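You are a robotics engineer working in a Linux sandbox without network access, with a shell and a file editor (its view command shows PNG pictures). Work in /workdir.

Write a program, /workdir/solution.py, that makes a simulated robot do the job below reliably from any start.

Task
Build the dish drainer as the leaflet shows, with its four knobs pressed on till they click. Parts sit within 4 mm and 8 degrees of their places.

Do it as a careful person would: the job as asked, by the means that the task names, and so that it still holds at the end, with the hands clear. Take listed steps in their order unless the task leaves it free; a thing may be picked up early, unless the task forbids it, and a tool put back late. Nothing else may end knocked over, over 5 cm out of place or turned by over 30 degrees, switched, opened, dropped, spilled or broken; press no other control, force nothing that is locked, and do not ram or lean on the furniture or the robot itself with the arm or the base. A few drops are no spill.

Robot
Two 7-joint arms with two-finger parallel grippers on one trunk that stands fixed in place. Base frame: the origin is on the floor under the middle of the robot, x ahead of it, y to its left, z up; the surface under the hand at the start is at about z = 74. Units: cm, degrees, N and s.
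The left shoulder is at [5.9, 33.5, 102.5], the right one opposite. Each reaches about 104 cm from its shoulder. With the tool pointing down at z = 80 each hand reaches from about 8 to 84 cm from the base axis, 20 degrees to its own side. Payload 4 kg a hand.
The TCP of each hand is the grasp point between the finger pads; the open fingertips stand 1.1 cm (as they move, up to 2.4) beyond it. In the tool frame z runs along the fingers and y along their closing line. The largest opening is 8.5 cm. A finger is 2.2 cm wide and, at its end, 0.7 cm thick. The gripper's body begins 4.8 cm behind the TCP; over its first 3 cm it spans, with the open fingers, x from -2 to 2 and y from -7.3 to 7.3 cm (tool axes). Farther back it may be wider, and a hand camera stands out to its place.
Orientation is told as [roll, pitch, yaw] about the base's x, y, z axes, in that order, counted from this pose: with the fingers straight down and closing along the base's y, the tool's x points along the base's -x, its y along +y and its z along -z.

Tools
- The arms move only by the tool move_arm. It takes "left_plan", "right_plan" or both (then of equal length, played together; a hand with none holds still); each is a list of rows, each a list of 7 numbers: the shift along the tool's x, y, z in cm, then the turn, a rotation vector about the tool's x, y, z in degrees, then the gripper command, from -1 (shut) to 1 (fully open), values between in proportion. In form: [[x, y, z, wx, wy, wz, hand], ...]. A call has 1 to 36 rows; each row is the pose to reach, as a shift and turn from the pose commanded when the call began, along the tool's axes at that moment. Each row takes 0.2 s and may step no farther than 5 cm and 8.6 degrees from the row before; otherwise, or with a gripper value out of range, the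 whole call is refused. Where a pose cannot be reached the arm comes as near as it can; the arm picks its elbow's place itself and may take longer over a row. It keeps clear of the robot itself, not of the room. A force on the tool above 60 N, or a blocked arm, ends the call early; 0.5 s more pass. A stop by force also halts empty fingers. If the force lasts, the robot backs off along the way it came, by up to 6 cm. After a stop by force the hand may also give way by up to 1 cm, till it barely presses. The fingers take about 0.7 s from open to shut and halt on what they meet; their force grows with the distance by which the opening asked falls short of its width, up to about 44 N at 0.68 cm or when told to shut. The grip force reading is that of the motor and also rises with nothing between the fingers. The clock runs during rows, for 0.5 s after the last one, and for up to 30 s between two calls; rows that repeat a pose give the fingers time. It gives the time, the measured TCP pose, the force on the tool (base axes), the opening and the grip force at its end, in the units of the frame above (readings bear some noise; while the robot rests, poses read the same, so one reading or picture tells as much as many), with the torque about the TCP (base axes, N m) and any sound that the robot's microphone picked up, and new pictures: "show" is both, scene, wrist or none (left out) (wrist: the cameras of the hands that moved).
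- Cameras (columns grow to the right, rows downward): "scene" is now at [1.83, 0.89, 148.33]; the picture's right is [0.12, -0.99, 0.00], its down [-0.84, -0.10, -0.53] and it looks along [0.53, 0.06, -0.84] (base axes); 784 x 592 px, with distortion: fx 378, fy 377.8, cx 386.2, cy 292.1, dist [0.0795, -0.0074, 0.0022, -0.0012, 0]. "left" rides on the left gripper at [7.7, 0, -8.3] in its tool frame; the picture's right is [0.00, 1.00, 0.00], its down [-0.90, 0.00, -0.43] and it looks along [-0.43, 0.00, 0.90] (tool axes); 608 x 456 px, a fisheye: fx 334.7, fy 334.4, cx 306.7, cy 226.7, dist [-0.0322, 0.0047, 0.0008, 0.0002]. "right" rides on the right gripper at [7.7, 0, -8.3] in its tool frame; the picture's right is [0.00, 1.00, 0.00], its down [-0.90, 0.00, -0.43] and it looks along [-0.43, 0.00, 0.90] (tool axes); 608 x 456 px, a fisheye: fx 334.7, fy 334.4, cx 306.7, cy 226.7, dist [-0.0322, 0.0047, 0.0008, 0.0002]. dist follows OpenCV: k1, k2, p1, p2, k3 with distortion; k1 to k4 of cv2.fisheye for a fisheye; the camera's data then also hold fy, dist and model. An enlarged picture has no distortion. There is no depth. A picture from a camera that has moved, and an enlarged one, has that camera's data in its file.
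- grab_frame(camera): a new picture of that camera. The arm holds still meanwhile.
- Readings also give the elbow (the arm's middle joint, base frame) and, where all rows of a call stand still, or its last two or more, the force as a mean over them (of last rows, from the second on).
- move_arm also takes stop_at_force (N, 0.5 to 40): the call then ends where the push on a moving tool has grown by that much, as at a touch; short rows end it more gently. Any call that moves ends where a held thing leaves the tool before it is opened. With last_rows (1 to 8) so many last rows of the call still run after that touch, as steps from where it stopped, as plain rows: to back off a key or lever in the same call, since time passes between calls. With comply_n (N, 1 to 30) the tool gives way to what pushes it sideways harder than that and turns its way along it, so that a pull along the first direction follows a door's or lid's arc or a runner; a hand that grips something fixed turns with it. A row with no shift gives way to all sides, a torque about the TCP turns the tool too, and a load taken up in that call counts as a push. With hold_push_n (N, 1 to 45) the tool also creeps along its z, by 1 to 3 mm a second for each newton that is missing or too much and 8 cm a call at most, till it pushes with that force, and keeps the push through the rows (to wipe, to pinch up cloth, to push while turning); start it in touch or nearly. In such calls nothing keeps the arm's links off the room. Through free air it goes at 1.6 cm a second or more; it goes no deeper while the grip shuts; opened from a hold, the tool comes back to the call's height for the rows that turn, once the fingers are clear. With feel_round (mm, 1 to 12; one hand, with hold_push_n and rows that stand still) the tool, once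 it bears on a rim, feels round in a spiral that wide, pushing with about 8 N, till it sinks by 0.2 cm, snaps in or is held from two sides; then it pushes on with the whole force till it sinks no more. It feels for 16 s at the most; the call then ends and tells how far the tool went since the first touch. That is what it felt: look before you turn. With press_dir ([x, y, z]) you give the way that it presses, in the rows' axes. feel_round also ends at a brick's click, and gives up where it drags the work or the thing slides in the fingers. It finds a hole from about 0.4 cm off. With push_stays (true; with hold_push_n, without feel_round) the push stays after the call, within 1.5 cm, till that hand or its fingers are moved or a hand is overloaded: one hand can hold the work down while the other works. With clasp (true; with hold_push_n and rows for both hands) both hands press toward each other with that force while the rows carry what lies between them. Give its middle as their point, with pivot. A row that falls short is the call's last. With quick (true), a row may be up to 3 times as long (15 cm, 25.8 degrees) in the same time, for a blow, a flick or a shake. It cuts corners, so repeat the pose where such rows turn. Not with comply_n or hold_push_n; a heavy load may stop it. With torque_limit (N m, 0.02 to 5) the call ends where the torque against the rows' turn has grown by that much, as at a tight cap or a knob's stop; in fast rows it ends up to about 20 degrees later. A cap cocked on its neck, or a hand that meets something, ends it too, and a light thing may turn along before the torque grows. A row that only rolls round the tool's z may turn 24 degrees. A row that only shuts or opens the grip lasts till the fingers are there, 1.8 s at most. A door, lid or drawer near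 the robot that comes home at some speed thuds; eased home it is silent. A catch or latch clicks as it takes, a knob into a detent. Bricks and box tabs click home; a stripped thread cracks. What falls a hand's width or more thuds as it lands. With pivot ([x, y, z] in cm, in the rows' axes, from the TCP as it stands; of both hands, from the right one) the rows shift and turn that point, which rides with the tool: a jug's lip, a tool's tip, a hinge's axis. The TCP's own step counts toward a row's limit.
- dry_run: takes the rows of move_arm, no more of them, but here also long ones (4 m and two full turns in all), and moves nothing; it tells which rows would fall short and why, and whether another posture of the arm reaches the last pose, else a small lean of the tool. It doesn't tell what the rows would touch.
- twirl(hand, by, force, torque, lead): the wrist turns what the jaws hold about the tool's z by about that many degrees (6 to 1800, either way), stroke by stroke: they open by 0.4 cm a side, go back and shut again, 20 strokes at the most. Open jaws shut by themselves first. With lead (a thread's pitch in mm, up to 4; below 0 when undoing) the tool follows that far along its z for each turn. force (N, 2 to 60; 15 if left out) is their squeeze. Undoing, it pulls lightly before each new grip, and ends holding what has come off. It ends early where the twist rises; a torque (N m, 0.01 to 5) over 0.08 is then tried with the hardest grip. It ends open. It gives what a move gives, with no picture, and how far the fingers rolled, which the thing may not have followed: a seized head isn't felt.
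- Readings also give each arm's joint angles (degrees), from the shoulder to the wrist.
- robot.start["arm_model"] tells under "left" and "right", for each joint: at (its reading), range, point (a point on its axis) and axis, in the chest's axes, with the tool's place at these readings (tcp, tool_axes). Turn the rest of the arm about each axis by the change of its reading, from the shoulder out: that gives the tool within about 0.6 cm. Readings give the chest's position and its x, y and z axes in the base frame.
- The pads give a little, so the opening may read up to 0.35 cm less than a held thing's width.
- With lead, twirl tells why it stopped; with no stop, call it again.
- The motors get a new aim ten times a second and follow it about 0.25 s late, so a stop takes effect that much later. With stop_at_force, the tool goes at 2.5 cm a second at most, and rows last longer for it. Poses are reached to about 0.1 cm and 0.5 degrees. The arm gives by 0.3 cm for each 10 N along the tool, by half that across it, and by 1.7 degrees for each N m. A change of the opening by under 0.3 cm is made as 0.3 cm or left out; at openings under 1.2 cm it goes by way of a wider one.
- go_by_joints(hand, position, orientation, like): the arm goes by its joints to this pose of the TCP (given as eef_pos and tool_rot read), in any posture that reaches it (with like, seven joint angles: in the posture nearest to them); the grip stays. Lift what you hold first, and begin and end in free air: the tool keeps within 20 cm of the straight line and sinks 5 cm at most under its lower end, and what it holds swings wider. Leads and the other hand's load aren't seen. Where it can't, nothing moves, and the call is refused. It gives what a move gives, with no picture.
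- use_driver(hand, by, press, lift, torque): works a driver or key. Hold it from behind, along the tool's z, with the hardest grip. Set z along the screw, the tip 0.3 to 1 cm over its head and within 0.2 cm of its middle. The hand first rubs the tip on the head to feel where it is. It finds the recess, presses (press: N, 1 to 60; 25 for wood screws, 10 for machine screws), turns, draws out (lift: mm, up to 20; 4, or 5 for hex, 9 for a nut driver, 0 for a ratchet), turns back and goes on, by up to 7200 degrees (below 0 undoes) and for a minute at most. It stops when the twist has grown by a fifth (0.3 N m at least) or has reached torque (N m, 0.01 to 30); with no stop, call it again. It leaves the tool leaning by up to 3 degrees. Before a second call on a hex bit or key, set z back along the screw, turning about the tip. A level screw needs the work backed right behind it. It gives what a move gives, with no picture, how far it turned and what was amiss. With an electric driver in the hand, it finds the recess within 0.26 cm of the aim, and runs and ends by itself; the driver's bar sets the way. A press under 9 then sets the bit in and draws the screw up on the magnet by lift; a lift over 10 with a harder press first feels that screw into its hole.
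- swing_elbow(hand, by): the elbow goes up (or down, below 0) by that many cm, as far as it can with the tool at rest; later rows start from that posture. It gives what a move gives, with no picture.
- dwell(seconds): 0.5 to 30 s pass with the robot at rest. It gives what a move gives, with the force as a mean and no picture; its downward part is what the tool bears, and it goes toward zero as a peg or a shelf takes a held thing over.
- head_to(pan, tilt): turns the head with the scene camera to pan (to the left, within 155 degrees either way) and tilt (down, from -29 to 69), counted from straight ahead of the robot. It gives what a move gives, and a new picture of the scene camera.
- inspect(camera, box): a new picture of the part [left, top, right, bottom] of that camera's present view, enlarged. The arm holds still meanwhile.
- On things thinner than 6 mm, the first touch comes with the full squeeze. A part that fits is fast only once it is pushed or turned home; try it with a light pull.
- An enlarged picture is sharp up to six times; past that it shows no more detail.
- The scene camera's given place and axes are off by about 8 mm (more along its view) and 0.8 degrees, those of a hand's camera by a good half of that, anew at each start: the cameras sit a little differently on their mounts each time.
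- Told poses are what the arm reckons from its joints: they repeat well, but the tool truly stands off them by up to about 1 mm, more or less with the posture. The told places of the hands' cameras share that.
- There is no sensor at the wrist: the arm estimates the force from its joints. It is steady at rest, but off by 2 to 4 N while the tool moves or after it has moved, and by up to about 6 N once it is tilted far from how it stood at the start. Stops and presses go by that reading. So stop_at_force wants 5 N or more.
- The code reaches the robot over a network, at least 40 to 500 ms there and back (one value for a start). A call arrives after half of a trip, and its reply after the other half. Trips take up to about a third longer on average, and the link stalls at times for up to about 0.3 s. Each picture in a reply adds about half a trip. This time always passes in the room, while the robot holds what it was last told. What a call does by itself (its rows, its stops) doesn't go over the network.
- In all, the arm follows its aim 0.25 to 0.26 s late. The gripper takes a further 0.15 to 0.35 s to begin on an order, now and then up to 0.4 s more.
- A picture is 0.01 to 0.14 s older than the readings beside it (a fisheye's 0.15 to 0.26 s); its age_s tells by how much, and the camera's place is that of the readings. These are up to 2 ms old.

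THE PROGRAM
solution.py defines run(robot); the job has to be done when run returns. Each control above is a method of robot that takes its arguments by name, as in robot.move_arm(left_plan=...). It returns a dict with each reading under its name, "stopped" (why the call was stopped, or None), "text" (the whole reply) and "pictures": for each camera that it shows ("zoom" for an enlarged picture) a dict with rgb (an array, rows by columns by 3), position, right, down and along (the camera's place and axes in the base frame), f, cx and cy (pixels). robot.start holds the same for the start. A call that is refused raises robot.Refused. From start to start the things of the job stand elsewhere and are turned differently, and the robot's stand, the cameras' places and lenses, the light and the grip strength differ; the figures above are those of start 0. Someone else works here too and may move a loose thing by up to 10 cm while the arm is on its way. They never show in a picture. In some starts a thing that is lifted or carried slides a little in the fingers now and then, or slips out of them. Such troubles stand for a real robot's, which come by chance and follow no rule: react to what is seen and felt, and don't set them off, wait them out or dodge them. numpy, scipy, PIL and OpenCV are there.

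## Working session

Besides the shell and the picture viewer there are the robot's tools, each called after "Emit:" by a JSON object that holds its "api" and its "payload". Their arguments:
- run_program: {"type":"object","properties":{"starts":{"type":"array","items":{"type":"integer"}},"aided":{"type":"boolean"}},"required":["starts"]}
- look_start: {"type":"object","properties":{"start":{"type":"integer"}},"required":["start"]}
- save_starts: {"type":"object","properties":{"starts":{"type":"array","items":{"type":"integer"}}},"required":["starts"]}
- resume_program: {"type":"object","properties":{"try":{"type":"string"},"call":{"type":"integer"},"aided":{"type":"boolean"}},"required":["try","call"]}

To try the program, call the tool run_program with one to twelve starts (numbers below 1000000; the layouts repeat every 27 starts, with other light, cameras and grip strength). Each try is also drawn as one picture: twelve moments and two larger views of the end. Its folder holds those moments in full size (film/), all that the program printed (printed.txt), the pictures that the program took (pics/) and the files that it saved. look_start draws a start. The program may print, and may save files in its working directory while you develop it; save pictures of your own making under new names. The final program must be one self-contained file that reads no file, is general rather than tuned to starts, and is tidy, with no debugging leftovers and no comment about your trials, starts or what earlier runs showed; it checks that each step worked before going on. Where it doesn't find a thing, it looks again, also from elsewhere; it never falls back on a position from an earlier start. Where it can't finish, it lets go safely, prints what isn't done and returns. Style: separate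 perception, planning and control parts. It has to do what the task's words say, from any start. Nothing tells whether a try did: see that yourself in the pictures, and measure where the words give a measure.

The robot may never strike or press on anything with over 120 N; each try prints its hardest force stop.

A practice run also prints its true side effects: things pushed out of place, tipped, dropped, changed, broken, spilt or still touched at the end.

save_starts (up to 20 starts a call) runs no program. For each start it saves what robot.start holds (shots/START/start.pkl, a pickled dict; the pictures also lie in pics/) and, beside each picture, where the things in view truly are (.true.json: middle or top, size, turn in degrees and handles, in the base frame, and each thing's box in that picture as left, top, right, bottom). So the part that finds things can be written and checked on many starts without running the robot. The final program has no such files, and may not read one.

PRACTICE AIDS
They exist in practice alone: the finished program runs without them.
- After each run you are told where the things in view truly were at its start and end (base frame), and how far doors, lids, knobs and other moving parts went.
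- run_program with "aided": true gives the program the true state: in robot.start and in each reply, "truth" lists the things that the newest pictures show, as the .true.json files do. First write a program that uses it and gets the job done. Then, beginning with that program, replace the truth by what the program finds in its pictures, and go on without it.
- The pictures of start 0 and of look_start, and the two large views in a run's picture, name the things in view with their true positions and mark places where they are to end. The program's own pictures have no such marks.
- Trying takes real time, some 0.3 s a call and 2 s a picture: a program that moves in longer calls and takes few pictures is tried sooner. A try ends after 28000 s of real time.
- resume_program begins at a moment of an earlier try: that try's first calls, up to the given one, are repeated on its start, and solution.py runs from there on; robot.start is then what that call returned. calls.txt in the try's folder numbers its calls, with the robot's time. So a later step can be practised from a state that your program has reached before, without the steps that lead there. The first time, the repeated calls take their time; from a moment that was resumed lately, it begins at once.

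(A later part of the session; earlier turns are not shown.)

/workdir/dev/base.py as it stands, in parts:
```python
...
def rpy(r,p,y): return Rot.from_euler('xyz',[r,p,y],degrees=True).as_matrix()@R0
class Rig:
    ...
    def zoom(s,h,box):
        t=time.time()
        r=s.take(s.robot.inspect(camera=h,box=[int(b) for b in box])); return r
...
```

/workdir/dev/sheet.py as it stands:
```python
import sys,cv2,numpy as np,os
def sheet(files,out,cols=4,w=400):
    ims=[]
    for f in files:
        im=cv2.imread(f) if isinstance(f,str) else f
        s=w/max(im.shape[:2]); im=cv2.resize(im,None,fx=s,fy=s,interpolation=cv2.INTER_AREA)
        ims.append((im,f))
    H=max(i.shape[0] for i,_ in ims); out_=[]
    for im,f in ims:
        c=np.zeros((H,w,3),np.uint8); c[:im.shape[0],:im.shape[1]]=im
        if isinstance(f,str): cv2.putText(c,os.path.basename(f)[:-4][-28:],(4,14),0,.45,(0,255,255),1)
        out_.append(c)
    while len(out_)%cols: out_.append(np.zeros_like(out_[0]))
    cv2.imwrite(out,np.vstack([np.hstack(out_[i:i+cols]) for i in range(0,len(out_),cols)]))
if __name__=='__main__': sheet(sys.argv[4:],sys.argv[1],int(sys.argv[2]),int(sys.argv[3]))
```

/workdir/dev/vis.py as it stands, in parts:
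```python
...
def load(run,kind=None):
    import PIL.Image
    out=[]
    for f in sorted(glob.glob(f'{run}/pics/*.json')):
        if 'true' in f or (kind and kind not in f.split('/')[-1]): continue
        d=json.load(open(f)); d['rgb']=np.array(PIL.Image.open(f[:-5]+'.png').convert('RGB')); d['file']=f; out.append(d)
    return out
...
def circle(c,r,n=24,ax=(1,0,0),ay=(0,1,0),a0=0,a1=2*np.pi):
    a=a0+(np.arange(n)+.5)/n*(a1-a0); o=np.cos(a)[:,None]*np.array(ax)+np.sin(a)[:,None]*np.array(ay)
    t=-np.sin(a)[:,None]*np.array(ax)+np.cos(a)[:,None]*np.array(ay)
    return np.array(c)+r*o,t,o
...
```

```bash
mkdir -p /workdir/src && cd /workdir/src && cat > 00_head.py <<'E'
"""Builds the dish drainer of the leaflet: hoops, cups, posts, rails, knobs.

The file has five parts:
  geometry    frames and simple solids
  models      what the things look like, where they belong, how they can be held
  perception  finding and measuring things in pictures
  planning    choosing arms, grips, stops on the way and paths
  control     moving the arms, and the job itself

Lengths are in cm, angles in degrees, poses are 4 x 4 matrices in the base frame.
"""
import itertools
from dataclasses import dataclass

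import cv2
import numpy as np
from scipy import fft
from scipy.spatial.transform import Rotation
E
cat > 10_geometry.py <<'E'
# ======================================================================================
# Geometry
# ======================================================================================

X, Y, Z = np.eye(3)


def unit(vectors):
    vectors = np.asarray(vectors, float)
    return vectors / np.maximum(np.linalg.norm(vectors, axis=-1, keepdims=True), 1e-12)


def dot(a, b):
    return (a * b).sum(-1)


def angle(a, b):
    return np.degrees(np.arccos(np.clip(dot(unit(a), unit(b)), -1, 1)))


def frame(position=(0, 0, 0), axes=None):
    pose = np.eye(4)
    pose[:3, 3] = position
    if axes is not None:
        pose[:3, :3] = axes
    return pose


def shift(x, y, z):
    return frame((x, y, z))


def rotation(vector):
    return Rotation.from_rotvec(vector, degrees=True).as_matrix()


def rotation_vector(axes):
    return Rotation.from_matrix(axes).as_rotvec(degrees=True)


def turn(axis, degrees):
    return frame(axes=rotation(np.asarray(axis, float) * degrees))


def swing(start, end):
    """The rotation vector of the least turn that takes one direction to another."""
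    axis = np.cross(start, end)
    if np.linalg.norm(axis) < 1e-9:
        axis = np.cross(start, X if abs(start[0]) < 0.9 else Y)
    return unit(axis) * angle(start, end)


def inverse(pose):
    return frame(-pose[:3, 3] @ pose[:3, :3], pose[:3, :3].T)


def moved(pose, points):
    return np.asarray(points, float) @ pose[:3, :3].T + pose[:3, 3]


def raised(pose, by):
    return shift(0, 0, by) @ pose


def difference(a, b):
    """The distance and the angle between two poses."""
    return (np.linalg.norm(a[:3, 3] - b[:3, 3]),
            np.linalg.norm(rotation_vector(a[:3, :3].T @ b[:3, :3])))


def spaced(low, high, spacing):
    """The middles of equal pieces, about so long, of an interval."""
    count = max(1, int(round((high - low) / spacing)))
    return low + (np.arange(count) + 0.5) * (high - low) / count


def ring(radius, spacing):
    """Horizontal unit vectors toward points so far apart on a circle."""
    turns = spaced(0, 2 * np.pi, min(spacing / radius, 0.4))
    return np.stack([np.cos(turns), np.sin(turns), 0 * turns], -1)


class Solids:
    """A set of boxes and cylinders, to test distances and lines of sight against."""

    def __init__(self, poses=(), halves=(), rounds=()):
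        self.poses = np.array(poses, float).reshape(-1, 4, 4)
        self.halves = np.array(halves, float).reshape(-1, 3)
        self.rounds = np.array(rounds, bool)

    @classmethod
    def box(cls, pose, size):
        return cls([pose], [np.array(size) / 2], [False])

    @classmethod
    def rod(cls, start, end, radius):
        along = np.subtract(end, start)
        pose = frame(np.add(start, end) / 2, rotation(swing(Z, along)))
        return cls([pose], [(radius, radius, np.linalg.norm(along) / 2)], [True])

    def __add__(self, other):
        return Solids(np.concatenate([self.poses, other.poses]),
                      np.concatenate([self.halves, other.halves]),
                      np.concatenate([self.rounds, other.rounds]))

    def at(self, pose):
        return Solids(pose @ self.poses, self.halves, self.rounds)

    def _only(self, chosen):
        return Solids(self.poses[chosen], self.halves[chosen], self.rounds[chosen])

    def _local(self, points):
        return (points[None] - self.poses[:, None, :3, 3]) @ self.poses[:, :3, :3]

    def _distances(self, points):
        local = np.abs(self._local(points))
        local[self.rounds, :, 0] = np.hypot(local[self.rounds, :, 0], local[self.rounds, :, 1])
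        local[self.rounds, :, 1] = 0
        outside = local - self.halves[:, None]
        return np.linalg.norm(np.maximum(outside, 0), axis=-1) + np.minimum(outside.max(-1), 0)

    def distance(self, points, limit=5.0):
        """Each point's distance from the nearest solid, up to a limit; negative inside."""
        middle = points.mean(0)
        spread = np.linalg.norm(points - middle, axis=1).max()
        near = self._only(self._distances(middle[None])[:, 0] < spread + limit)
        return near._distances(points).min(0, initial=limit)

    def hide(self, eye, points, slack=0.03):
        """Whether each point is hidden from the eye."""
        middle = points.mean(0)
        spread = np.linalg.norm(points - middle, axis=1).max()
        sight = np.linspace(middle, eye, 40)
        near = self._only(self._distances(sight).min(1) < spread + np.linalg.norm(eye - middle) / 70)
        start = near._local(points)
        way = near._local(eye[None]) - start + 1e-9
        halves = near.halves[:, None] - slack
        first, second = (-halves - start) / way, (halves - start) / way
        enter = np.maximum(np.minimum(first, second).max(-1), 0)
        leave = np.minimum(np.maximum(first, second).min(-1), 1)
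        a, b = dot(way[..., :2], way[..., :2]), dot(way[..., :2], start[..., :2])
        root = np.sqrt(np.maximum(b * b - a * (dot(start[..., :2], start[..., :2]) - halves[..., 0] ** 2), 0))
        enter = np.where(near.rounds[:, None], np.maximum(enter, (-b - root) / a), enter)
        leave = np.where(near.rounds[:, None], np.minimum(leave, (-b + root) / a), leave)
        return (enter < leave).any(0)

    def skin(self, spacing):
        """Points about so far apart on the surfaces."""
        found = []
        for pose, half, is_round in zip(self.poses, self.halves, self.rounds):
            steps = [np.linspace(-h, h, int(np.ceil(2 * h / spacing)) + 1) for h in half]
            if is_round:
                points = [r * half[0] + z * Z for r in ring(half[0], 1.2 * spacing)[::1 + (half[0] < spacing)]
                          for z in steps[2]] + [half[2] * Z, -half[2] * Z]
            else:
                points = np.array(list(itertools.product(*steps)))
                points = points[np.isclose(np.abs(points), half).any(1)]
            found.append(moved(pose, points))
        return np.concatenate(found)
E
cat > 20_models.py <<'E'
# ======================================================================================
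# Models
# ======================================================================================

# What tells a thing from its surroundings at an edge: (shade, sign of the step into the thing).
LIGHT, DARK, GREEN, RED, WARM, ANY, NONE = (0, 1), (0, -1), (1, 1), (1, -1), (2, 1), (3, 1), (3, 0)


@dataclass
class Outline:
    """Points on edges, with the edge's direction, the way out of the thing, and their cues."""
    points: np.ndarray
    along: np.ndarray
    outward: np.ndarray
    cues: np.ndarray

    def only(self, chosen):
        return Outline(self.points[chosen], self.along[chosen], self.outward[chosen], self.cues[chosen])


class Shape:
    """A kind of thing, as solids and as the edges that a camera sees of it."""

    def __init__(self, name, spacing=0.25):
        self.name, self.spacing = name, spacing
        self.solids = Solids()
        self._creases = np.zeros((0, 13))  # point, two face normals, cue as contour, cue as fold
        self._sides = np.zeros((0, 9))     # point on an axis, the axis, radius, cue

    def _crease(self, points, face, other_face, contour, fold):
        columns = [np.broadcast_to(c, (len(points), np.shape(c)[-1]))
                   for c in (points, face, other_face, contour, fold)]
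        self._creases = np.vstack([self._creases, np.hstack(columns)])

    def line(self, start, end, face, other_face, contour, fold=None):
        start, end = np.array(start, float), np.array(end, float)
        steps = spaced(0, np.linalg.norm(end - start), self.spacing)[:, None]
        self._crease(start + steps * unit(end - start), face, other_face, contour, fold or contour)
        return self

    def rim(self, centre, radius, contour, fold=None, face=Z, hole=False, spacing=None):
        outward = ring(radius, spacing or self.spacing)
        self._crease(centre + radius * outward, face, -outward if hole else outward, contour, fold or contour)
        return self

    def rod(self, start, end, radius, cue):
        start, end = np.array(start, float), np.array(end, float)
        self.solids += Solids.rod(start, end, radius)
        axis = unit(end - start)
        sides = [[*(start + step * axis), *axis, radius, *cue]
                 for step in spaced(0, np.linalg.norm(end - start), self.spacing)]
        self._sides = np.vstack([self._sides, sides])
        return self

    def socket(self, x, y, foot, top, inner, outer, cue):
        self.solids += Solids.rod((x, y, foot), (x, y, top), outer)
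        return (self.rim((x, y, top), inner, LIGHT, hole=True, spacing=0.3)
                .rim((x, y, top), outer, cue, spacing=0.3))

    def block(self, centre, size, contour, fold=NONE):
        self.solids += Solids.box(frame(centre), size)
        reach = np.diag(size) / 2
        for axis, a, b in itertools.product(range(3), (-1, 1), (-1, 1)):
            first, second = a * reach[axis - 1], b * reach[axis - 2]
            middle = centre + first + second
            self.line(middle - reach[axis], middle + reach[axis], unit(first), unit(second), contour, fold)
        return self

    def outline(self, pose, eye):
        """The edges that face the eye when the thing is at this pose."""
        eye = moved(inverse(pose), eye)
        points, face, other, contour, fold = np.split(self._creases, [3, 6, 9, 11], axis=1)
        sight = unit(eye - points)
        front, other_front = dot(sight, face)[:, None] > 0.08, dot(sight, other)[:, None] > 0.08
        cues = np.where(front & other_front, fold, contour) * np.where(front | other_front, 1, (1, 0))
        pieces = [(points, np.cross(face, other), np.where(front, other, face), cues)]
        points, axis, radius, cues = np.split(self._sides, [3, 6, 7], axis=1)
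        across = eye - points - dot(eye - points, axis)[:, None] * axis
        lean = np.minimum(radius / np.linalg.norm(across, axis=1, keepdims=True), 1)
        for side in (-1, 1):
            normal = lean * unit(across) + side * np.sqrt(1 - lean ** 2) * np.cross(axis, unit(across))
            pieces.append((points + radius * normal, axis, normal, cues * np.where(lean < 0.7, 1, (1, 0))))
        points, along, outward, cues = (np.vstack(column) for column in zip(*pieces))
        axes = pose[:3, :3].T
        return Outline(moved(pose, points), along @ axes, outward @ axes, cues.astype(int)).only(cues[:, 1] != 0)


# The board: x runs along it toward the rings, the origin lies on the table under its middle.
PLATE_TOP = 1.6
HOOP_SPAN = 4.8
HOOP_ROW = [1.0 - 3.2 * i for i in range(5)]
RINGS = [(8.3, 3.6), (8.3, -3.6)]
CORNERS = [(x, y) for y in (9.2, -9.2) for x in (-13.8, 13.8)]
TRAY_TOP = 1.2
HOOP_COLLARS = [(-6.0, 4.5 * i) for i in range(-2, 3)]
POST_COLLARS = [(7.0 * (i - 1.5), 8.6) for i in range(4)]
RAIL_RESTS = [(0, -3.9), (0, -9.7)]
BATTEN_TOP = 2.0
POST_SHOULDER, POST_LENGTH, RAIL_THICKNESS, RAIL_HOLE = 7.8, 10.0, 1.0, 13.8
HOOP_BAR, CUP_HEIGHT, KNOB_HEIGHT = 7.55, 8.5, 1.8


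def board_shape():
    shape = Shape("board", 0.8).block((0, 0, PLATE_TOP - 0.6), (31, 22, 1.2), NONE)
    for x, y in CORNERS:
        shape.socket(x, y, PLATE_TOP, 3.8, 0.84, 1.26, LIGHT)
    for x, y in itertools.product(HOOP_ROW, (-HOOP_SPAN, HOOP_SPAN)):
        shape.socket(x, y, PLATE_TOP, 3.0, 0.555, 0.935, LIGHT)
    for x, y in RINGS:
        shape.socket(x, y, PLATE_TOP, 2.6, 2.86, 3.235, LIGHT)
    return shape


def hoop_tray_shape():
    shape = Shape("hoop tray", 0.6).block((0, 0, TRAY_TOP / 2), (28, 25, TRAY_TOP), WARM)
    for (x, y), side in itertools.product(HOOP_COLLARS, (-HOOP_SPAN, HOOP_SPAN)):
        shape.socket(x + side, y, TRAY_TOP, 2.4, 0.67, 1.0, NONE)
    return shape


def post_tray_shape():
    shape = Shape("post tray", 0.6).block((0, 0, TRAY_TOP / 2), (32, 24.5, TRAY_TOP), WARM)
    for x, y in POST_COLLARS:
        shape.socket(x, y, TRAY_TOP, 2.7, 1.0, 1.35, NONE)
    for x in (-9, 9):
        shape.block((x, -6.65, (TRAY_TOP + BATTEN_TOP) / 2), (1.0, 9.9, BATTEN_TOP - TRAY_TOP), NONE)
    return shape


def hoop_shape():
    shape, bend = Shape("hoop"), 2.2
    corner = [(HOOP_SPAN - bend * (1 - np.cos(a)), 0, HOOP_BAR - bend * (1 - np.sin(a)))
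              for a in np.linspace(0, np.pi / 2, 5)]
    half = [(HOOP_SPAN, 0, 0)] + corner
    line = half + [(-x, y, z) for x, y, z in reversed(half)]
    for start, end in zip(line, line[1:]):
        shape.rod(start, end, 0.5, ANY)
    return shape


def cup_shape():
    return (Shape("cup", 0.3).rod((0, 0, 0), (0, 0, CUP_HEIGHT), 2.8, GREEN)
            .rim((0, 0, 0), 2.8, GREEN, NONE, face=-Z).rim((0, 0, CUP_HEIGHT), 2.8, GREEN, NONE)
            .rim((0, 0, CUP_HEIGHT), 2.55, ANY, hole=True))


def post_shape():
    return (Shape("post", 0.2).rod((0, 0, 0), (0, 0, POST_SHOULDER), 0.8, ANY)
            .rod((0, 0, POST_SHOULDER), (0, 0, POST_LENGTH - 0.2), 0.5, ANY)
            .rim((0, 0, 0), 0.8, ANY, face=-Z).rim((0, 0, POST_SHOULDER), 0.8, ANY)
            .rim((0, 0, POST_LENGTH - 0.2), 0.5, ANY))


def rail_shape():
    shape = Shape("rail", 0.4).block((0, 0, RAIL_THICKNESS / 2), (30.6, 2.4, RAIL_THICKNESS), RED)
    for x, (z, face) in itertools.product((-RAIL_HOLE, RAIL_HOLE), ((0, -Z), (RAIL_THICKNESS, Z))):
        shape.rim((x, 0, z), 0.57, ANY, face=face, hole=True, spacing=0.15)
    return shape


def knob_shape():
    return (Shape("knob", 0.15).rod((0, 0, 0), (0, 0, KNOB_HEIGHT - 0.15), 1.1, GREEN)
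            .rim((0, 0, 0), 1.1, GREEN, ANY, face=-Z).rim((0, 0, KNOB_HEIGHT - 0.15), 1.1, GREEN, NONE))


BOARD, HOOP_TRAY, POST_TRAY = board_shape(), hoop_tray_shape(), post_tray_shape()
HOOP, CUP, POST, RAIL, KNOB = hoop_shape(), cup_shape(), post_shape(), rail_shape(), knob_shape()


def fingertip_reach(opening):
    """How far the fingertips stand beyond the TCP."""
    return 2.4 - 5.7 * (1 - np.cos(np.arcsin(opening / 11.4 - 0.103)))


def hand_solids(opening):
    """The pads, the fingers' links and the rest of the hand, in the tool frame."""
    tip, inner = fingertip_reach(opening), opening / 2
    pads, links = Solids(), Solids.box(shift(0, 0, -6.5), (4.0, 8.0, 3.4))
    for side in (-1, 1):
        pads += Solids.box(shift(0, side * (inner + 0.4), tip - 1.875), (2.2, 0.8, 3.75))
        back = [(inner + 0.4, tip - 0.7), (inner + 0.95, tip - 2.3), (inner + 1.1, tip - 3.8),
                (inner + 2.5, tip - 4.9), (5.5 + 0.15 * opening, -6.2), (5.0 + 0.15 * opening, -9.0)]
        for start, end in zip(back, back[1:]):
            along = np.array([0, side * (end[0] - start[0]), end[1] - start[1]])
            middle = (0, side * start[0], start[1]) + along / 2
            links += Solids.box(frame(middle, rotation(swing(-Z, along))),
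                                (2.2 if start[1] > tip - 1 else 2.7, 1.0, np.linalg.norm(along)))
        links += Solids.box(shift(0, side * (inner + 1.3), tip - 5.6), (3.9, 2.6, 3.4))
    body = (Solids.rod((0, 0, -7.8), (0, 0, -14), 4.3) + Solids.rod((0, 0, -14), (0, 0, -34), 4.8)
            + Solids.box(shift(4.5, 0, -17.5), (8.5, 9.6, 4.0)) + Solids.box(shift(5, 0, -12.5), (4, 3, 4)))
    camera = Solids.box(shift(8.3, 0, -9.9) @ turn(Y, -25.5), (4.2, 4.4, 3.0))
    return pads, links, body, camera


@dataclass(eq=False)
class Body:
    """A thing in the room."""
    shape: Shape
    pose: np.ndarray

    @property
    def solids(self):
        return self.shape.solids.at(self.pose)
E
cat > 30_vision.py <<'E'
# ======================================================================================
# Perception: fitting models to pictures
# ======================================================================================

EDGE_STEP = 0.07  # a step of the log intensity that counts as a clear edge


def sample(image, pixels, interpolation=cv2.INTER_LINEAR):
    pixels = pixels.astype(np.float32)
    return cv2.remap(image, pixels[..., 0], pixels[..., 1], interpolation, borderMode=cv2.BORDER_REPLICATE)


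def edge_fields(shades, blur):
    """Edge directions as complex numbers below 1: one field for each shade, and one for any edge."""
    smooth = cv2.GaussianBlur(shades, (0, 0), blur)
    scale = np.hypot(blur, 1.0) * np.sqrt(2 * np.pi) / 8
    steps = cv2.Sobel(smooth, -1, 1, 0, scale=scale) + 1j * cv2.Sobel(smooth, -1, 0, 1, scale=scale)
    power = np.abs(steps) ** 2
    unsigned = (steps ** 2).sum(-1) / (power.sum(-1) + EDGE_STEP ** 2)
    return np.dstack([steps / np.sqrt(power + EDGE_STEP ** 2), unsigned]).astype(np.complex64)


def edge_weights(normals, cues):
    """What the edge fields are multiplied with to score edges of these outward normals."""
    normals = normals[..., 0] - 1j * normals[..., 1]
    return np.where(cues[:, 0] == ANY[0], normals ** 2, -cues[:, 1] * normals)


class View:
    """An undistorted picture, the pose of its camera, and the solids of the robot in front of it."""

    def __init__(self, picture, pose, robot_solids=Solids()):
        self.pose, self.robot_solids = pose, robot_solids
        self.focal = picture["f"]
        self.centre = np.array([picture["cx"], picture["cy"]], float)
        self.size = np.array(picture["rgb"].shape[1::-1])
        red, green, blue = np.log(picture["rgb"].astype(np.float32) + 12).transpose(2, 0, 1)
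        self.shades = np.dstack([(red + green + blue) / 3, green - red, (red - blue) / 2])
        self.smooth = cv2.GaussianBlur(self.shades, (0, 0), 0.9)

    @property
    def eye(self):
        return self.pose[:3, 3]

    def local(self, points):
        return (points - self.eye) @ self.pose[:3, :3]

    def project(self, points):
        local = self.local(points)
        return local[..., :2] / np.maximum(local[..., 2:], 0.1) * self.focal + self.centre

    def rays(self, pixels):
        flat = (np.asarray(pixels, float) - self.centre) / self.focal
        return np.concatenate([flat, np.ones_like(flat[..., :1])], -1) @ self.pose[:3, :3].T

    def on_level(self, rays, height):
        return self.eye + rays * ((height - self.eye[2]) / np.minimum(rays[..., 2], -1e-3))[..., None]

    def scale(self, points):
        """Pixels per cm at these points."""
        return self.focal / np.maximum(self.local(points)[..., 2], 0.1)

    def contains(self, points, border=4):
        pixels = self.project(points)
        return ((pixels > border) & (pixels < self.size - 1 - border)).all(-1)

    def visible(self, shape, pose, others):
        """The part of a thing's outline that this picture shows."""
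        outline = shape.outline(pose, self.eye)
        outline = outline.only(self.contains(outline.points))
        if len(outline.points):
            outline = outline.only(~(others + shape.solids.at(pose)).hide(self.eye, outline.points))
        if len(outline.points):
            outline = outline.only(~self.robot_solids.hide(self.eye, outline.points, slack=-0.02))
        return outline

    def normals(self, outline):
        """The outward normals of an outline in the picture."""
        pixels = self.project(outline.points)
        along = unit(self.project(outline.points + 0.01 * outline.along) - pixels)
        normals = along[:, ::-1] * (1, -1)
        outward = self.project(outline.points + 0.01 * outline.outward) - pixels
        return normals * np.where(dot(normals, outward) < 0, -1, 1)[:, None]

    def edges_near(self, outline, reach):
        """For each point of an outline, the nearby edge: its pixel, normal and clearness (0 to 1)."""
        pixels, normals = self.project(outline.points), self.normals(outline)
        window = np.maximum(reach * self.scale(outline.points), 1.5)[:, None]
        offsets = np.arange(-np.ceil(window.max()) - 2, np.ceil(window.max()) + 2.1, 0.5)
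        across = pixels[:, None] + offsets[:, None] * normals[:, None]
        along = (normals[:, ::-1] * (1, -1))[:, None]
        profile = np.mean([sample(self.smooth, across + k * along) for k in (-2, 0, 2)], 0)
        steps = 1.7 * (profile[:, :-4] - profile[:, 4:])
        steps = np.dstack([steps, np.linalg.norm(steps, axis=-1)])
        rows, offsets = np.arange(len(pixels)), offsets[3:-3]
        steps = steps[rows, :, outline.cues[:, 0]] * outline.cues[:, 1:]
        before, here, after = steps[:, :-2], steps[:, 1:-1], steps[:, 2:]
        clearness = np.where((here >= before) & (here > after) & (here > 0) & (np.abs(offsets) <= window),
                             here ** 2 / (here ** 2 + EDGE_STEP ** 2), 0)
        best = np.argmax(clearness * np.abs(here) ** 0.5 * np.exp(-(offsets / window) ** 2), 1)
        before, here, after = before[rows, best], here[rows, best], after[rows, best]
        offset = offsets[best] + 0.25 * np.clip((before - after) / np.minimum(before - 2 * here + after, -1e-9), -1, 1)
        return pixels + offset[:, None] * normals, normals, clearness[rows, best]


class Unknown:
    """A small rigid motion about a frame, with the standard deviations expected of it."""

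    def __init__(self, about, shifts, turns):
        self.about = about
        self.spread = np.concatenate([np.broadcast_to(shifts, 3), np.broadcast_to(turns, 3)]).astype(float)
        self.value = np.zeros(6)  # in standard deviations

    @property
    def motion(self):
        step = self.value * self.spread
        return self.about @ frame(step[:3], rotation(step[3:])) @ inverse(self.about)

    def slopes(self, points, directions):
        """How far points move along these directions for one standard deviation of each freedom."""
        now = self.motion @ self.about
        turning = np.cross(points - now[:3, 3], directions)
        return np.hstack([directions @ self.about[:3, :3], np.radians(turning @ now[:3, :3])]) * self.spread


class Guess(Unknown):
    """A thing whose pose is roughly known."""

    def __init__(self, shape, pose, shifts, turns, about=None):
        super().__init__(frame(pose[:3, 3]) if about is None else about, shifts, turns)
        self.shape, self.start = shape, pose

    @property
    def pose(self):
        return self.motion @ self.start


def others_than(guess, guesses, solids):
    return sum((g.shape.solids.at(g.pose) for g in guesses if g is not guess), solids)


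def fit(guesses, views, solids, reaches=(0.2, 0.1, 0.05), camera_errors=None):
    """Moves the guesses till their outlines lie on the pictures' edges.

    camera_errors lists for each view the unknown motions of its camera, which are found too.
    """
    camera_errors = camera_errors or [[] for _ in views]
    unknowns = list(dict.fromkeys([*guesses, *itertools.chain(*camera_errors)]))
    column = {unknown: slice(6 * i, 6 * i + 6) for i, unknown in enumerate(unknowns)}
    told = [view.pose for view in views]
    for reach in reaches:
        matches = []
        for (view, errors), guess in itertools.product(zip(views, camera_errors), guesses):
            outline = view.visible(guess.shape, guess.pose, others_than(guess, guesses, solids))
            if len(outline.points):
                own = moved(inverse(guess.pose), outline.points)
                matches.append((view, errors, guess, own, *view.edges_near(outline, reach)))
        for _ in range(4):
            values = np.concatenate([unknown.value for unknown in unknowns])
            information, pull = np.eye(len(values)), -values
            for view, errors, guess, own, pixels, normals, clearness in matches:
                points = moved(guess.pose, own)
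                local = view.local(points)
                planes = np.c_[normals, -dot(normals, pixels - view.centre) / view.focal]
                misses = dot(planes, local)
                slopes = np.zeros((len(own), len(values)))
                slopes[:, column[guess]] = guess.slopes(points, planes @ view.pose[:3, :3].T)
                for error in errors:
                    slopes[:, column[error]] = -error.slopes(local, planes)
                noise = np.hypot(0.02, 0.5 / view.scale(points))
                weights = clearness / (2 * noise) ** 2 / (1 + (misses / np.maximum(noise, reach / 3)) ** 2)
                information += slopes.T @ (slopes * weights[:, None])
                pull -= slopes.T @ (weights * misses)
            step = np.linalg.solve(information, pull)
            for unknown in unknowns:
                unknown.value = unknown.value + step[column[unknown]]
            for view, pose, errors in zip(views, told, camera_errors):
                view.pose = np.linalg.multi_dot([pose, np.eye(4), *(error.motion for error in errors)])


def scan(guess, views, solids, blurs=(0.2, 0.1, 0.05), count=1500):
    """Tries many poses within a guess's spread, and moves it to the one that shows best."""
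    random = np.random.default_rng(0)
    spread = np.ones(6)
    for blur in blurs:
        steps = random.standard_normal((count, 6)) * spread * random.uniform(0.3, 1.3, (count, 1))
        steps[0] = 0
        scores, total = np.zeros(count), 0
        for view in views:
            outline = view.visible(guess.shape, guess.pose, solids)
            outline = outline.only(slice(None, None, 1 + len(outline.points) // 200))
            if len(outline.points) == 0:
                continue
            motions = np.stack([guess.slopes(outline.points, np.tile(axis, (len(outline.points), 1)))
                                for axis in (X, Y, Z)], -1)
            shrink = min(1.0, 1.5 / (blur * view.scale(outline.points).mean()))
            small = cv2.resize(view.shades, None, fx=shrink, fy=shrink, interpolation=cv2.INTER_AREA)
            fields = np.pad(edge_fields(small, max(0.7, shrink * blur * view.scale(outline.points).mean())),
                            ((1, 1), (1, 1), (0, 0)))
            pixels = view.project(outline.points + np.tensordot(steps, motions, (1, 1)))
            cells = np.clip(np.round((pixels + 0.5) * shrink + 0.5), 0, np.array(fields.shape[1::-1]) - 1).astype(int)
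            found = fields[cells[..., 1], cells[..., 0], outline.cues[:, 0]]
            scores += (found * edge_weights(view.normals(outline), outline.cues)).real.sum(1)
            total += len(outline.points)
        scores = scores / max(total, 1) - 0.006 * ((guess.value + steps) ** 2).sum(1)
        order = np.argsort(-scores)
        guess.value = guess.value + steps[order[0]]
        spread = np.clip(np.sqrt(((steps[order[:20]] - steps[order[0]]) ** 2).mean(0)), spread / 4, spread)


def support(shape, pose, views, solids):
    """How well the pictures bear out a thing at this pose: about 0 if not at all, up to 1."""
    scores = []
    for view in views:
        outline = view.visible(shape, pose, solids)
        if len(outline.points):
            blur = float(np.clip(0.05 * view.scale(outline.points).mean(), 0.8, 2.5))
            pixels = np.round(view.project(outline.points)).astype(int)
            low = np.maximum(pixels.min(0) - 8, 0)
            crop = view.shades[low[1]:pixels[:, 1].max() + 9, low[0]:pixels[:, 0].max() + 9]
            found = edge_fields(crop, blur)[pixels[:, 1] - low[1], pixels[:, 0] - low[0], outline.cues[:, 0]]
            scores.extend((found * edge_weights(view.normals(outline), outline.cues)).real)
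    return np.sum(scores) / max(len(scores), 20)


def search(shape, pose, view, reach, yaws, cell=0.25, count=3):
    """The best few poses of a thing that may have slid and turned about the vertical from this one."""
    points = shape.outline(pose, view.eye).points
    level = points[:, 2].mean()
    radius = 1.5 * np.linalg.norm(points - (*pose[:2, 3], level), axis=1).max() + 1
    sizes = [fft.next_fast_len(int(2 * (r + radius) / cell)) for r in np.broadcast_to(reach, 2)]
    offsets = np.stack(np.meshgrid(*[fft.fftfreq(n, 1 / n) * cell for n in sizes]), -1)
    ground = np.dstack([pose[:2, 3] + fft.fftshift(offsets, (0, 1)), np.full(sizes[::-1], level)])
    blur = max(0.3, 0.4 * cell * view.scale(points).mean())
    top_view = sample(cv2.GaussianBlur(view.shades, (0, 0), blur), view.project(ground))
    fields = edge_fields(top_view, 0.8) * view.contains(ground)[..., None]
    spectra = fft.fft2(fft.ifftshift(fields, (0, 1)), axes=(0, 1))
    best, best_yaw = np.full(sizes[::-1], -1.0), np.zeros(sizes[::-1])
    for yaw in yaws:
        turned = frame(pose[:3, 3], rotation(yaw * Z) @ pose[:3, :3])
        outline = shape.outline(turned, view.eye)
        outline = outline.only(~shape.solids.at(turned).hide(view.eye, outline.points))
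        flat, ahead, out = (view.on_level(outline.points + 0.01 * step - view.eye, level)[:, :2]
                            for step in (0, outline.along, outline.outward))
        normals = unit(ahead - flat)[:, ::-1] * (1, -1)
        weights = edge_weights(normals * np.where(dot(normals, out - flat) < 0, -1, 1)[:, None], outline.cues)
        cells = np.round((pose[:2, 3] - flat) / cell).astype(int) % sizes
        spectrum = 0
        for shade in np.unique(outline.cues[:, 0]):
            kernel, chosen = np.zeros(sizes[::-1], np.complex64), outline.cues[:, 0] == shade
            np.add.at(kernel, (cells[chosen, 1], cells[chosen, 0]), weights[chosen])
            spectrum = spectrum + fft.fft2(kernel) * spectra[..., shade]
        scores = fft.ifft2(spectrum).real / len(weights)
        best_yaw[scores > best] = yaw
        best = np.maximum(best, scores)
    best[(np.abs(offsets) > reach).any(-1)] = -1
    found = []
    for _ in range(count):
        peak = np.unravel_index(np.argmax(best), best.shape)
        if best[peak] > 0:
            found.append(frame(pose[:3, 3] + (*offsets[peak], 0), rotation(best_yaw[peak] * Z) @ pose[:3, :3]))
        best[np.linalg.norm(offsets - offsets[peak], axis=-1) < 2] = -1
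    return found
E
cd /workdir; cat > dev/lib.py <<'E'
import glob,sys,json,pickle,time
_src=''.join(open(f).read()+'\n\n' for f in sorted(glob.glob('/workdir/src/*.py')))
open('/tmp/_sol.py','w').write(_src)
exec(compile(_src,'/tmp/_sol.py','exec'))
sys.path.insert(0,'/workdir/dev')
from sheet import sheet
np.set_printoptions(precision=3,suppress=True,linewidth=180)
def told(p):
    u,_,vt=np.linalg.svd(np.array([p['right'],p['down'],p['along']],float).T); return frame(p['position'],u@vt)
def loadpic(f):
    d=json.load(open(f[:-4]+'.json')); d['rgb']=cv2.imread(f)[...,::-1].copy(); return d
def rgb_of(v):
    l,g,w=v.shades.transpose(2,0,1); r=l-g/3+2*w/3
    return np.clip(np.exp(np.dstack([r-2*w,r+g,r]))-12,0,255).astype(np.uint8)
def overlay(v,items,solids=None,scale=1,gain=1.3):
    im=cv2.resize(np.clip(rgb_of(v)*gain,0,255).astype(np.uint8),None,fx=scale,fy=scale,interpolation=cv2.INTER_CUBIC)
    for k,(s,p) in enumerate(items):
        o=v.visible(s,p,sum((a.solids.at(b) for j,(a,b) in enumerate(items) if j!=k),solids or Solids()))
        for u,c in zip(v.project(o.points),o.cues):
            x,y=np.round((u+.5)*scale-.5).astype(int); im[y,x:x+1+(scale>1)]=[(0,0,255),(255,0,255),(255,255,0),(0,255,255)][c[0]]
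    return im
def yaw_of(p): return np.degrees(np.arctan2(p[1,0],p[0,0]))
def show(p): return f'{p[:3,3].round(2)} yaw {yaw_of(p):.1f} tilt {angle(p[:3,2],Z):.1f}'
E
cat > dev/a1.py <<'E'
exec(open('/workdir/dev/lib.py').read())
for f in sorted(glob.glob('runs/004_start0/pics/*zoom.png')):
    p=loadpic(f); print(f,p['f'],p['cx'],p['cy'],p['rgb'].shape)
E
python3 dev/a1.py; python3 dev/sheet.py dev/o.png 4 400 runs/004_start0/pics/*zoom.png
```

```text
runs/004_start0/pics/002_zoom.png 1493.0 337.9 885.5 (591, 784, 3)
runs/004_start0/pics/003_zoom.png 3002.4 635.7 1736.3 (591, 784, 3)
runs/004_start0/pics/004_zoom.png 2981.2 636.1 1192.5 (591, 784, 3)
runs/004_start0/pics/005_zoom.png 3007.2 -30.5 1738.4 (591, 784, 3)
runs/004_start0/pics/006_zoom.png 2985.9 -30.3 1193.7 (591, 784, 3)
runs/004_start0/pics/007_zoom.png 1750.5 442.9 385.9 (591, 784, 3)
runs/004_start0/pics/008_zoom.png 1549.4 957.0 456.6 (591, 784, 3)
runs/004_start0/pics/009_zoom.png 1402.2 -130.2 322.0 (591, 784, 3)
```

View /workdir/dev/o.png

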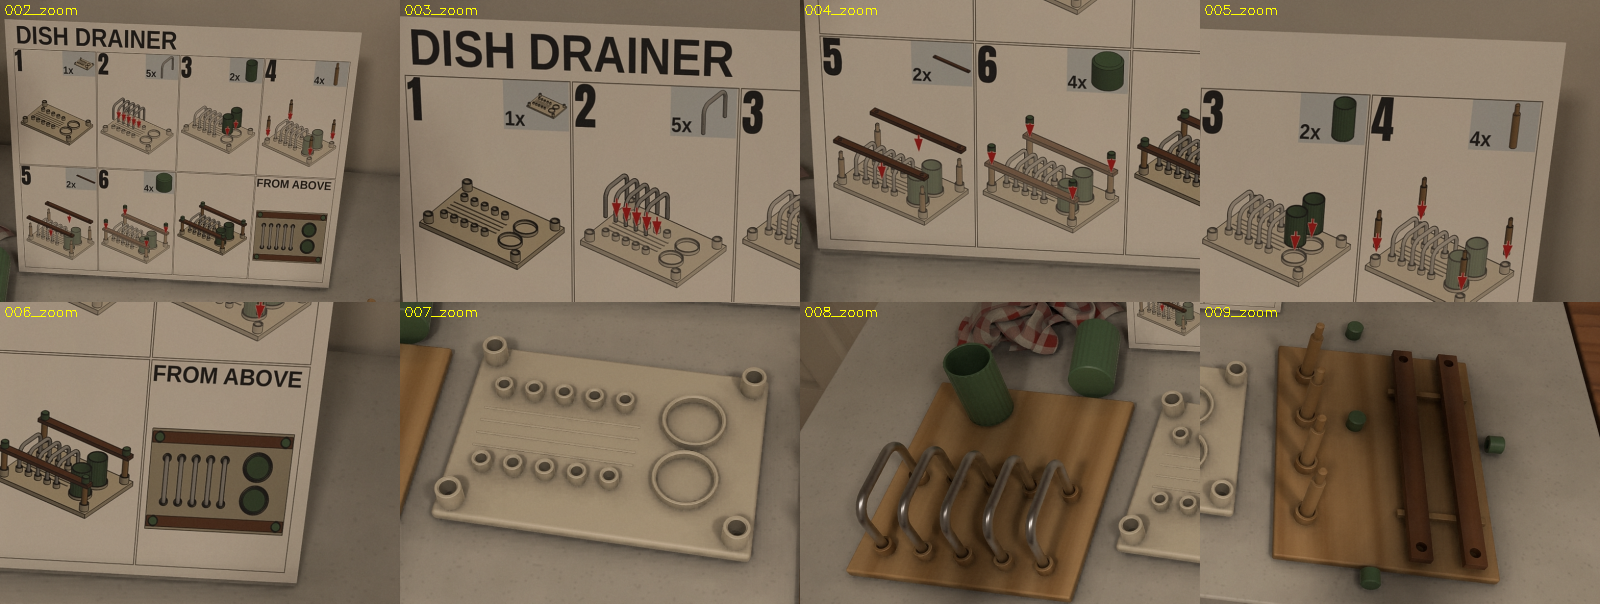

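```bash
cd /workdir; cat > dev/a1.py <<'E'
exec(open('/workdir/dev/lib.py').read())
V=[View(p,told(p)) for p in map(loadpic,sorted(glob.glob('runs/004_start0/pics/*zoom.png')))]
ims=[]
for v,s,c in ((V[5],BOARD,(50,5)),(V[6],HOOP_TRAY,(50,35)),(V[7],POST_TRAY,(50,-25))):
    t=time.time(); f=search(s,shift(*c,74),v,12,range(0,360,3)); t1=time.time()
    for p in f:
        g=Guess(s,p,(.4,.4,0),(0,0,2)); scan(g,[v],Solids()); t2=time.time(); fit([g],[v],Solids())
        print(s.name,show(p),'->',show(g.pose),round(support(s,g.pose,[v],Solids()),2),round(t1-t,1),round(time.time()-t2,2))
        if p is f[0]: ims.append(overlay(v,[(s,g.pose)]))
sheet(ims,'dev/o.png',2,784)
E
python3 dev/a1.py
```

```text
board [54.  9. 74.] yaw -93.0 tilt 0.0 -> [53.95  9.02 74.  ] yaw -92.5 tilt 0.0 0.66 0.8 0.06
board [53.5   5.75 74.  ] yaw -93.0 tilt 0.0 -> [53.81  5.77 74.  ] yaw -92.6 tilt 0.0 0.31 0.8 0.05
board [42.  5. 74.] yaw -3.0 tilt 0.0 -> [41.92  4.98 74.  ] yaw -3.0 tilt 0.0 0.26 0.8 0.04
hoop tray [51.25 40.5  74.  ] yaw 0.0 tilt 0.0 -> [51.46 40.38 74.  ] yaw -0.7 tilt 0.0 0.27 0.6 0.04
hoop tray [39.  40.5 74. ] yaw 180.0 tilt 0.0 -> [39.48 40.46 74.  ] yaw 178.9 tilt 0.0 0.27 0.6 0.03
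hoop tray [51.25 36.   74.  ] yaw 0.0 tilt 0.0 -> [51.43 35.81 74.  ] yaw -1.1 tilt 0.0 0.23 0.6 0.04
post tray [ 53.75 -22.75  74.  ] yaw 0.0 tilt 0.0 -> [ 54.   -23.17  74.  ] yaw -0.4 tilt 0.0 0.39 0.6 0.04
post tray [ 55.75 -23.    74.  ] yaw 180.0 tilt 0.0 -> [ 54.73 -23.    74.  ] yaw 179.5 tilt 0.0 0.41 0.6 0.03
post tray [ 50.5 -23.   74. ] yaw 180.0 tilt 0.0 -> [ 50.45 -23.1   74.  ] yaw -179.9 tilt 0.0 0.35 0.6 0.03
```

View /workdir/dev/o.png

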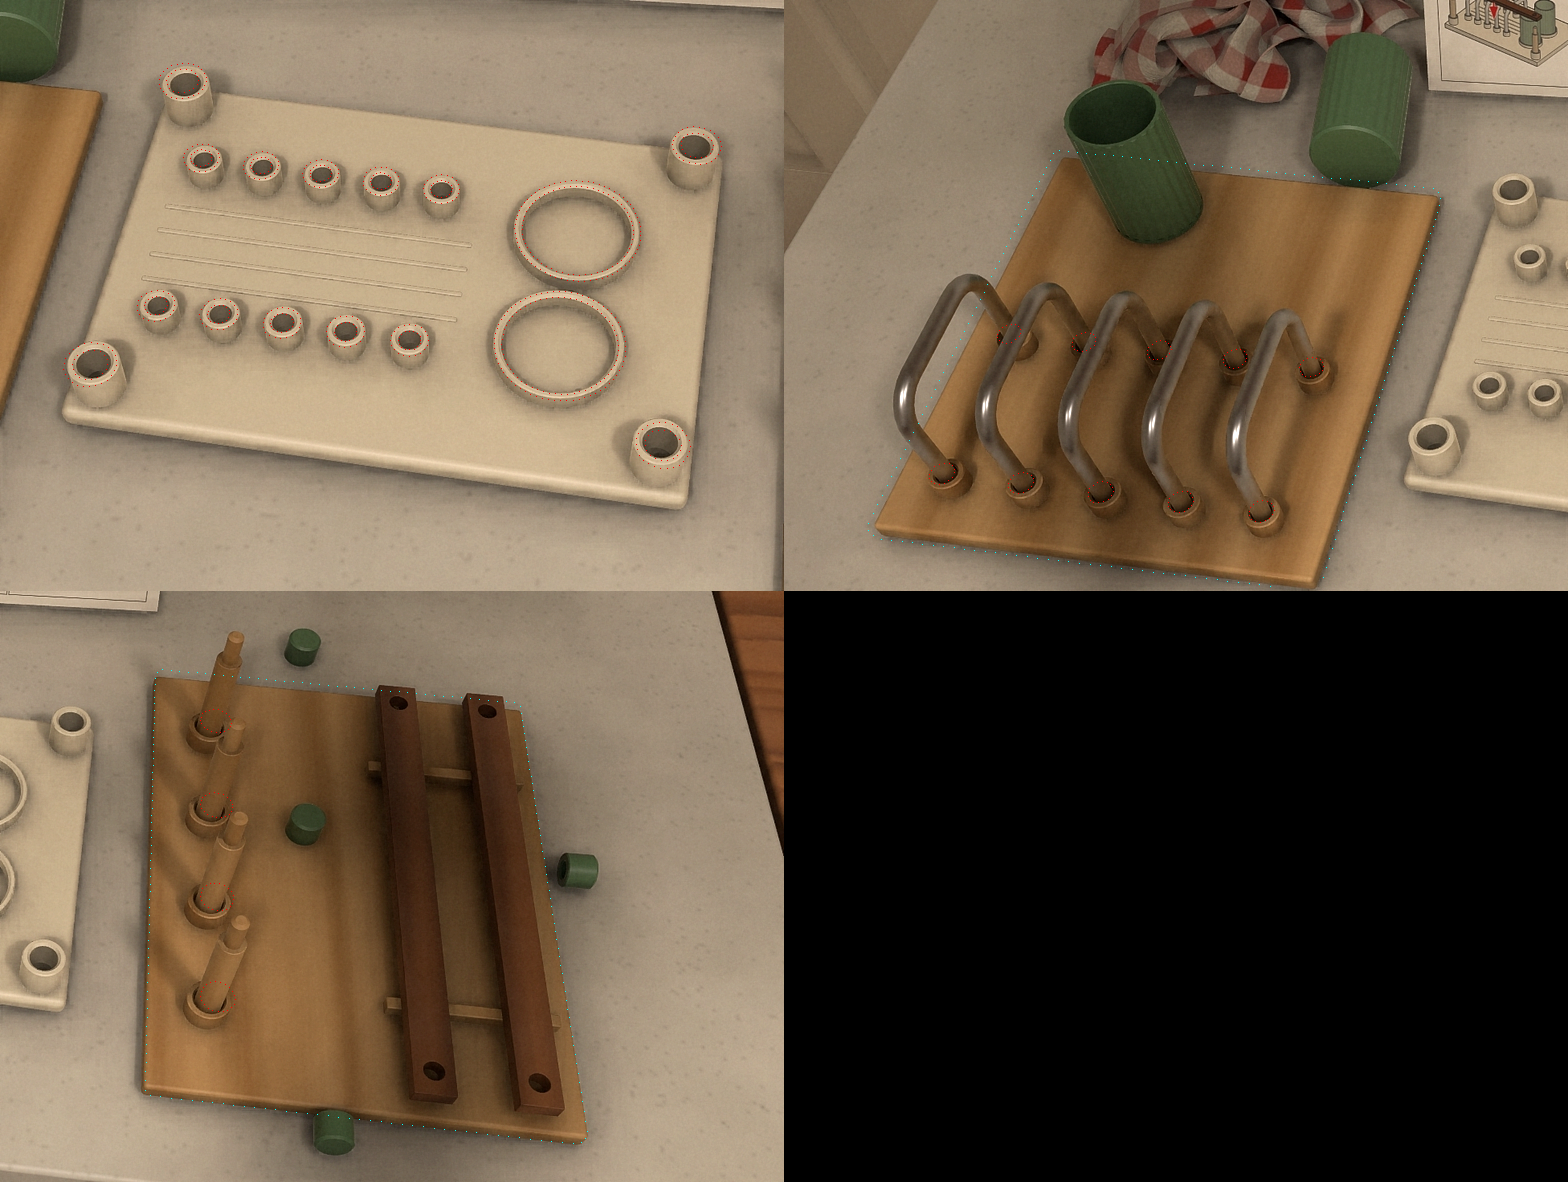

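```bash
cd /workdir; cat > dev/a2.py <<'E'
exec(open('/workdir/dev/lib.py').read())
from base import rpy
for run in ['006','007','009']:
    L=pickle.load(open(f'runs/{run}_start0/log.pkl','rb')); prev={}
    for r in L:
        if 'left_eef_pos' not in r: continue
        for h,o in (('left',1),('right',-1)):
            p=np.array(r[h+'_eef_pos']); R=rpy(*r[h+'_tool_rot'])
            if h in prev and np.linalg.norm(p-prev[h])<16: continue
            prev[h]=p
            S=np.array([5.9,33.5*o,102.5]); W=p-30.95*R[:,2]; w=unit(W-S); e=np.array(r[h+'_elbow'])-S
            up=unit(Z-w[2]*w); sd=unit(np.cross(Z,w))*o
            print(run,h[0],p.round(0),np.round(r[h+'_tool_rot']),'d',round(np.linalg.norm(W-S)),'psi',round(np.degrees(np.arctan2(e@sd,e@up))),np.round(r[h+'_joint angles']))
E
python3 dev/a2.py
```

```text
006 l [ 39.  41. 101.] [ 0. -0. -0.] d 45 psi 20 [-68.  17. -68. 104.  17.  70. 175.]
006 r [ 50. -22. 102.] [0. 0. 0.] d 54 psi 29 [-20.  30. -54.  85.  24.  78. 144.]
006 l [55. 35. 98.] [25.  0. 90.] d 66 psi 26 [-14.  50. -30.  52.  19. 107.  80.]
006 r [48. 10. 98.] [0. 0. 0.] d 66 psi 37 [ 29.  50. -44.  53.  32.  88. 118.]
006 r [ 45. -10. 105.] [-0. -0.  0.] d 57 psi 64 [-10.  48. -91.  79.  48.  98. 108.]
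006 r [ 51. -28. 100.] [-2. -4. 65.] d 52 psi 108 [ -30.   74. -123.   90.   74.  117.  175.]
006 r [ 35. -13.  95.] [ -0. -20.  -0.] d 35 psi 60 [ -15.   46. -103.  124.   65.   82.   67.]
007 l [ 51.  18. 103.] [ 0. -0.  0.] d 57 psi 25 [ -7.  30. -43.  78.  20.  80. 144.]
007 r [ 45. -35. 105.] [ 0. -0.  0.] d 51 psi 22 [-46.  20. -58.  91.  17.  78. 165.]
007 l [46. 32. 88.] [ 0.  0. -1.] d 43 psi 21 [-28.  30. -41. 109.  25.  50. 155.]
007 l [55.  9. 94.] [ 0. -0. -2.] d 59 psi 29 [  6.  43. -40.  73.  27.  74. 136.]
007 l [46. 37. 88.] [-0. -0. -1.] d 43 psi 23 [-36.  32. -44. 108.  27.  51. 160.]
007 l [55. 12. 94.] [ 0. -0. -2.] d 58 psi 30 [  1.  42. -42.  76.  28.  73. 138.]
007 l [46. 41. 88.] [-0.  0. -1.] d 44 psi 25 [-43.  33. -46. 107.  30.  53. 164.]
007 l [55. 15. 94.] [ 0. -0. -2.] d 57 psi 32 [ -6.  42. -47.  79.  31.  72. 139.]
007 l [46. 46. 88.] [-0.  0. -1.] d 45 psi 32 [-53.  38. -53. 104.  35.  56. 166.]
007 l [55. 18. 94.] [-0. -0. -2.] d 56 psi 39 [-13.  44. -56.  80.  37.  75. 137.]
007 l [46. 50. 88.] [-0.  0. -1.] d 47 psi 37 [-60.  42. -58. 101.  40.  61. 168.]
007 l [55. 22. 94.] [ 0.  0. -2.] d 56 psi 43 [-19.  45. -61.  82.  40.  76. 138.]
009 l [55. 22. 99.] [ 0. -0. -2.] d 58 psi 43 [-19.  42. -62.  77.  37.  82. 140.]
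009 r [ 45. -35. 105.] [0. 0. 0.] d 51 psi 22 [-45.  20. -58.  91.  18.  78. 165.]
009 l [62. 46. 99.] [ 0.  0. -0.] d 64 psi 48 [-36.  51. -60.  58.  42.  90. 168.]
009 l [62. 46. 83.] [ 0. -0.  0.] d 59 psi 47 [-38.  61. -56.  74.  50.  70. 161.]
009 l [58.  1. 97.] [ 0.  0. -2.] d 67 psi 47 [ 13.  55. -55.  51.  42.  91. 130.]
009 l [ 44. -13.  99.] [0. 0. 0.] d 67 psi 45 [ 32.  52. -53.  50.  39.  92. 110.]
009 l [ 44. -13.  83.] [-0.  0. -0.] d 62 psi 44 [ 29.  61. -50.  66.  45.  71. 103.]
009 l [64. 23. 97.] [ 0. -0. -2.] d 65 psi 47 [-12.  52. -57.  56.  42.  89. 149.]
009 l [ 51. -14.  99.] [0. 0. 0.] d 71 psi 48 [ 35.  59. -51.  31.  42.  99. 121.]
009 l [46. 24. 97.] [-0.  0. -2.] d 49 psi 38 [-31.  35. -69.  98.  34.  72. 136.]
009 l [ 45.  42. 105.] [-0.  0. -2.] d 52 psi 40 [-61.  31. -78.  89.  30.  84. 164.]
009 r [ 58. -13.  99.] [0. 0. 0.] d 63 psi 35 [ -1.  44. -46.  63.  30.  84. 140.]
009 r [ 58. -13.  83.] [-0. -0.  0.] d 57 psi 33 [ -0.  53. -41.  78.  37.  63. 134.]
009 r [64. -4. 97.] [ 0.  0. -2.] d 70 psi 37 [ 15.  56. -41.  39.  33.  93. 139.]
009 r [ 65. -13.  83.] [-0. -0.  0.] d 64 psi 36 [  2.  60. -41.  60.  37.  71. 142.]
009 r [45. -4. 97.] [ 0.  0. -2.] d 56 psi 29 [ 10.  36. -46.  82.  26.  73. 120.]
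009 r [ 58. -26.  99.] [0. 0. 0.] d 59 psi 33 [-17.  40. -48.  73.  29.  80. 151.]
009 r [ 58. -26.  81.] [-0.  0. -0.] d 53 psi 32 [-15.  51. -41.  87.  38.  56. 143.]
009 r [64.  7. 92.] [ -0.   0. -92.] d 74 psi 29 [ 33.  70. -20.   9.  19. 101.  52.]
009 r [ 55. -32.  99.] [ 0. -0.  0.] d 56 psi 27 [-25.  34. -44.  81.  23.  75. 160.]
009 r [ 55. -32.  81.] [-0.  0. -0.] d 50 psi 27 [-21.  46. -36.  95.  34.  51. 150.]
009 r [46. 10. 92.] [  0.   0. -92.] d 63 psi 15 [ 39.  45. -18.  65.  13.  72.  33.]
009 r [ 59. -20.  99.] [0. 0. 0.] d 61 psi 29 [ -6.  40. -40.  68.  25.  80. 148.]
009 r [ 58. -20.  81.] [-0. -0.  0.] d 55 psi 28 [ -5.  51. -35.  84.  33.  56. 142.]
009 r [64. -4. 93.] [ 0. -0. -2.] d 68 psi 32 [ 15.  56. -36.  45.  29.  85. 139.]
009 r [ 75. -20.  80.] [-0.  0.  0.] d 71 psi 29 [  4.  72. -27.  30.  26.  81. 162.]
009 r [45. -3. 93.] [ 0.  0. -2.] d 54 psi 22 [ 15.  35. -35.  86.  21.  65. 124.]
009 r [ 45. -35. 105.] [ 0. -0. -2.] d 51 psi 12 [-32.  15. -37.  92.   9.  76. 172.]
```

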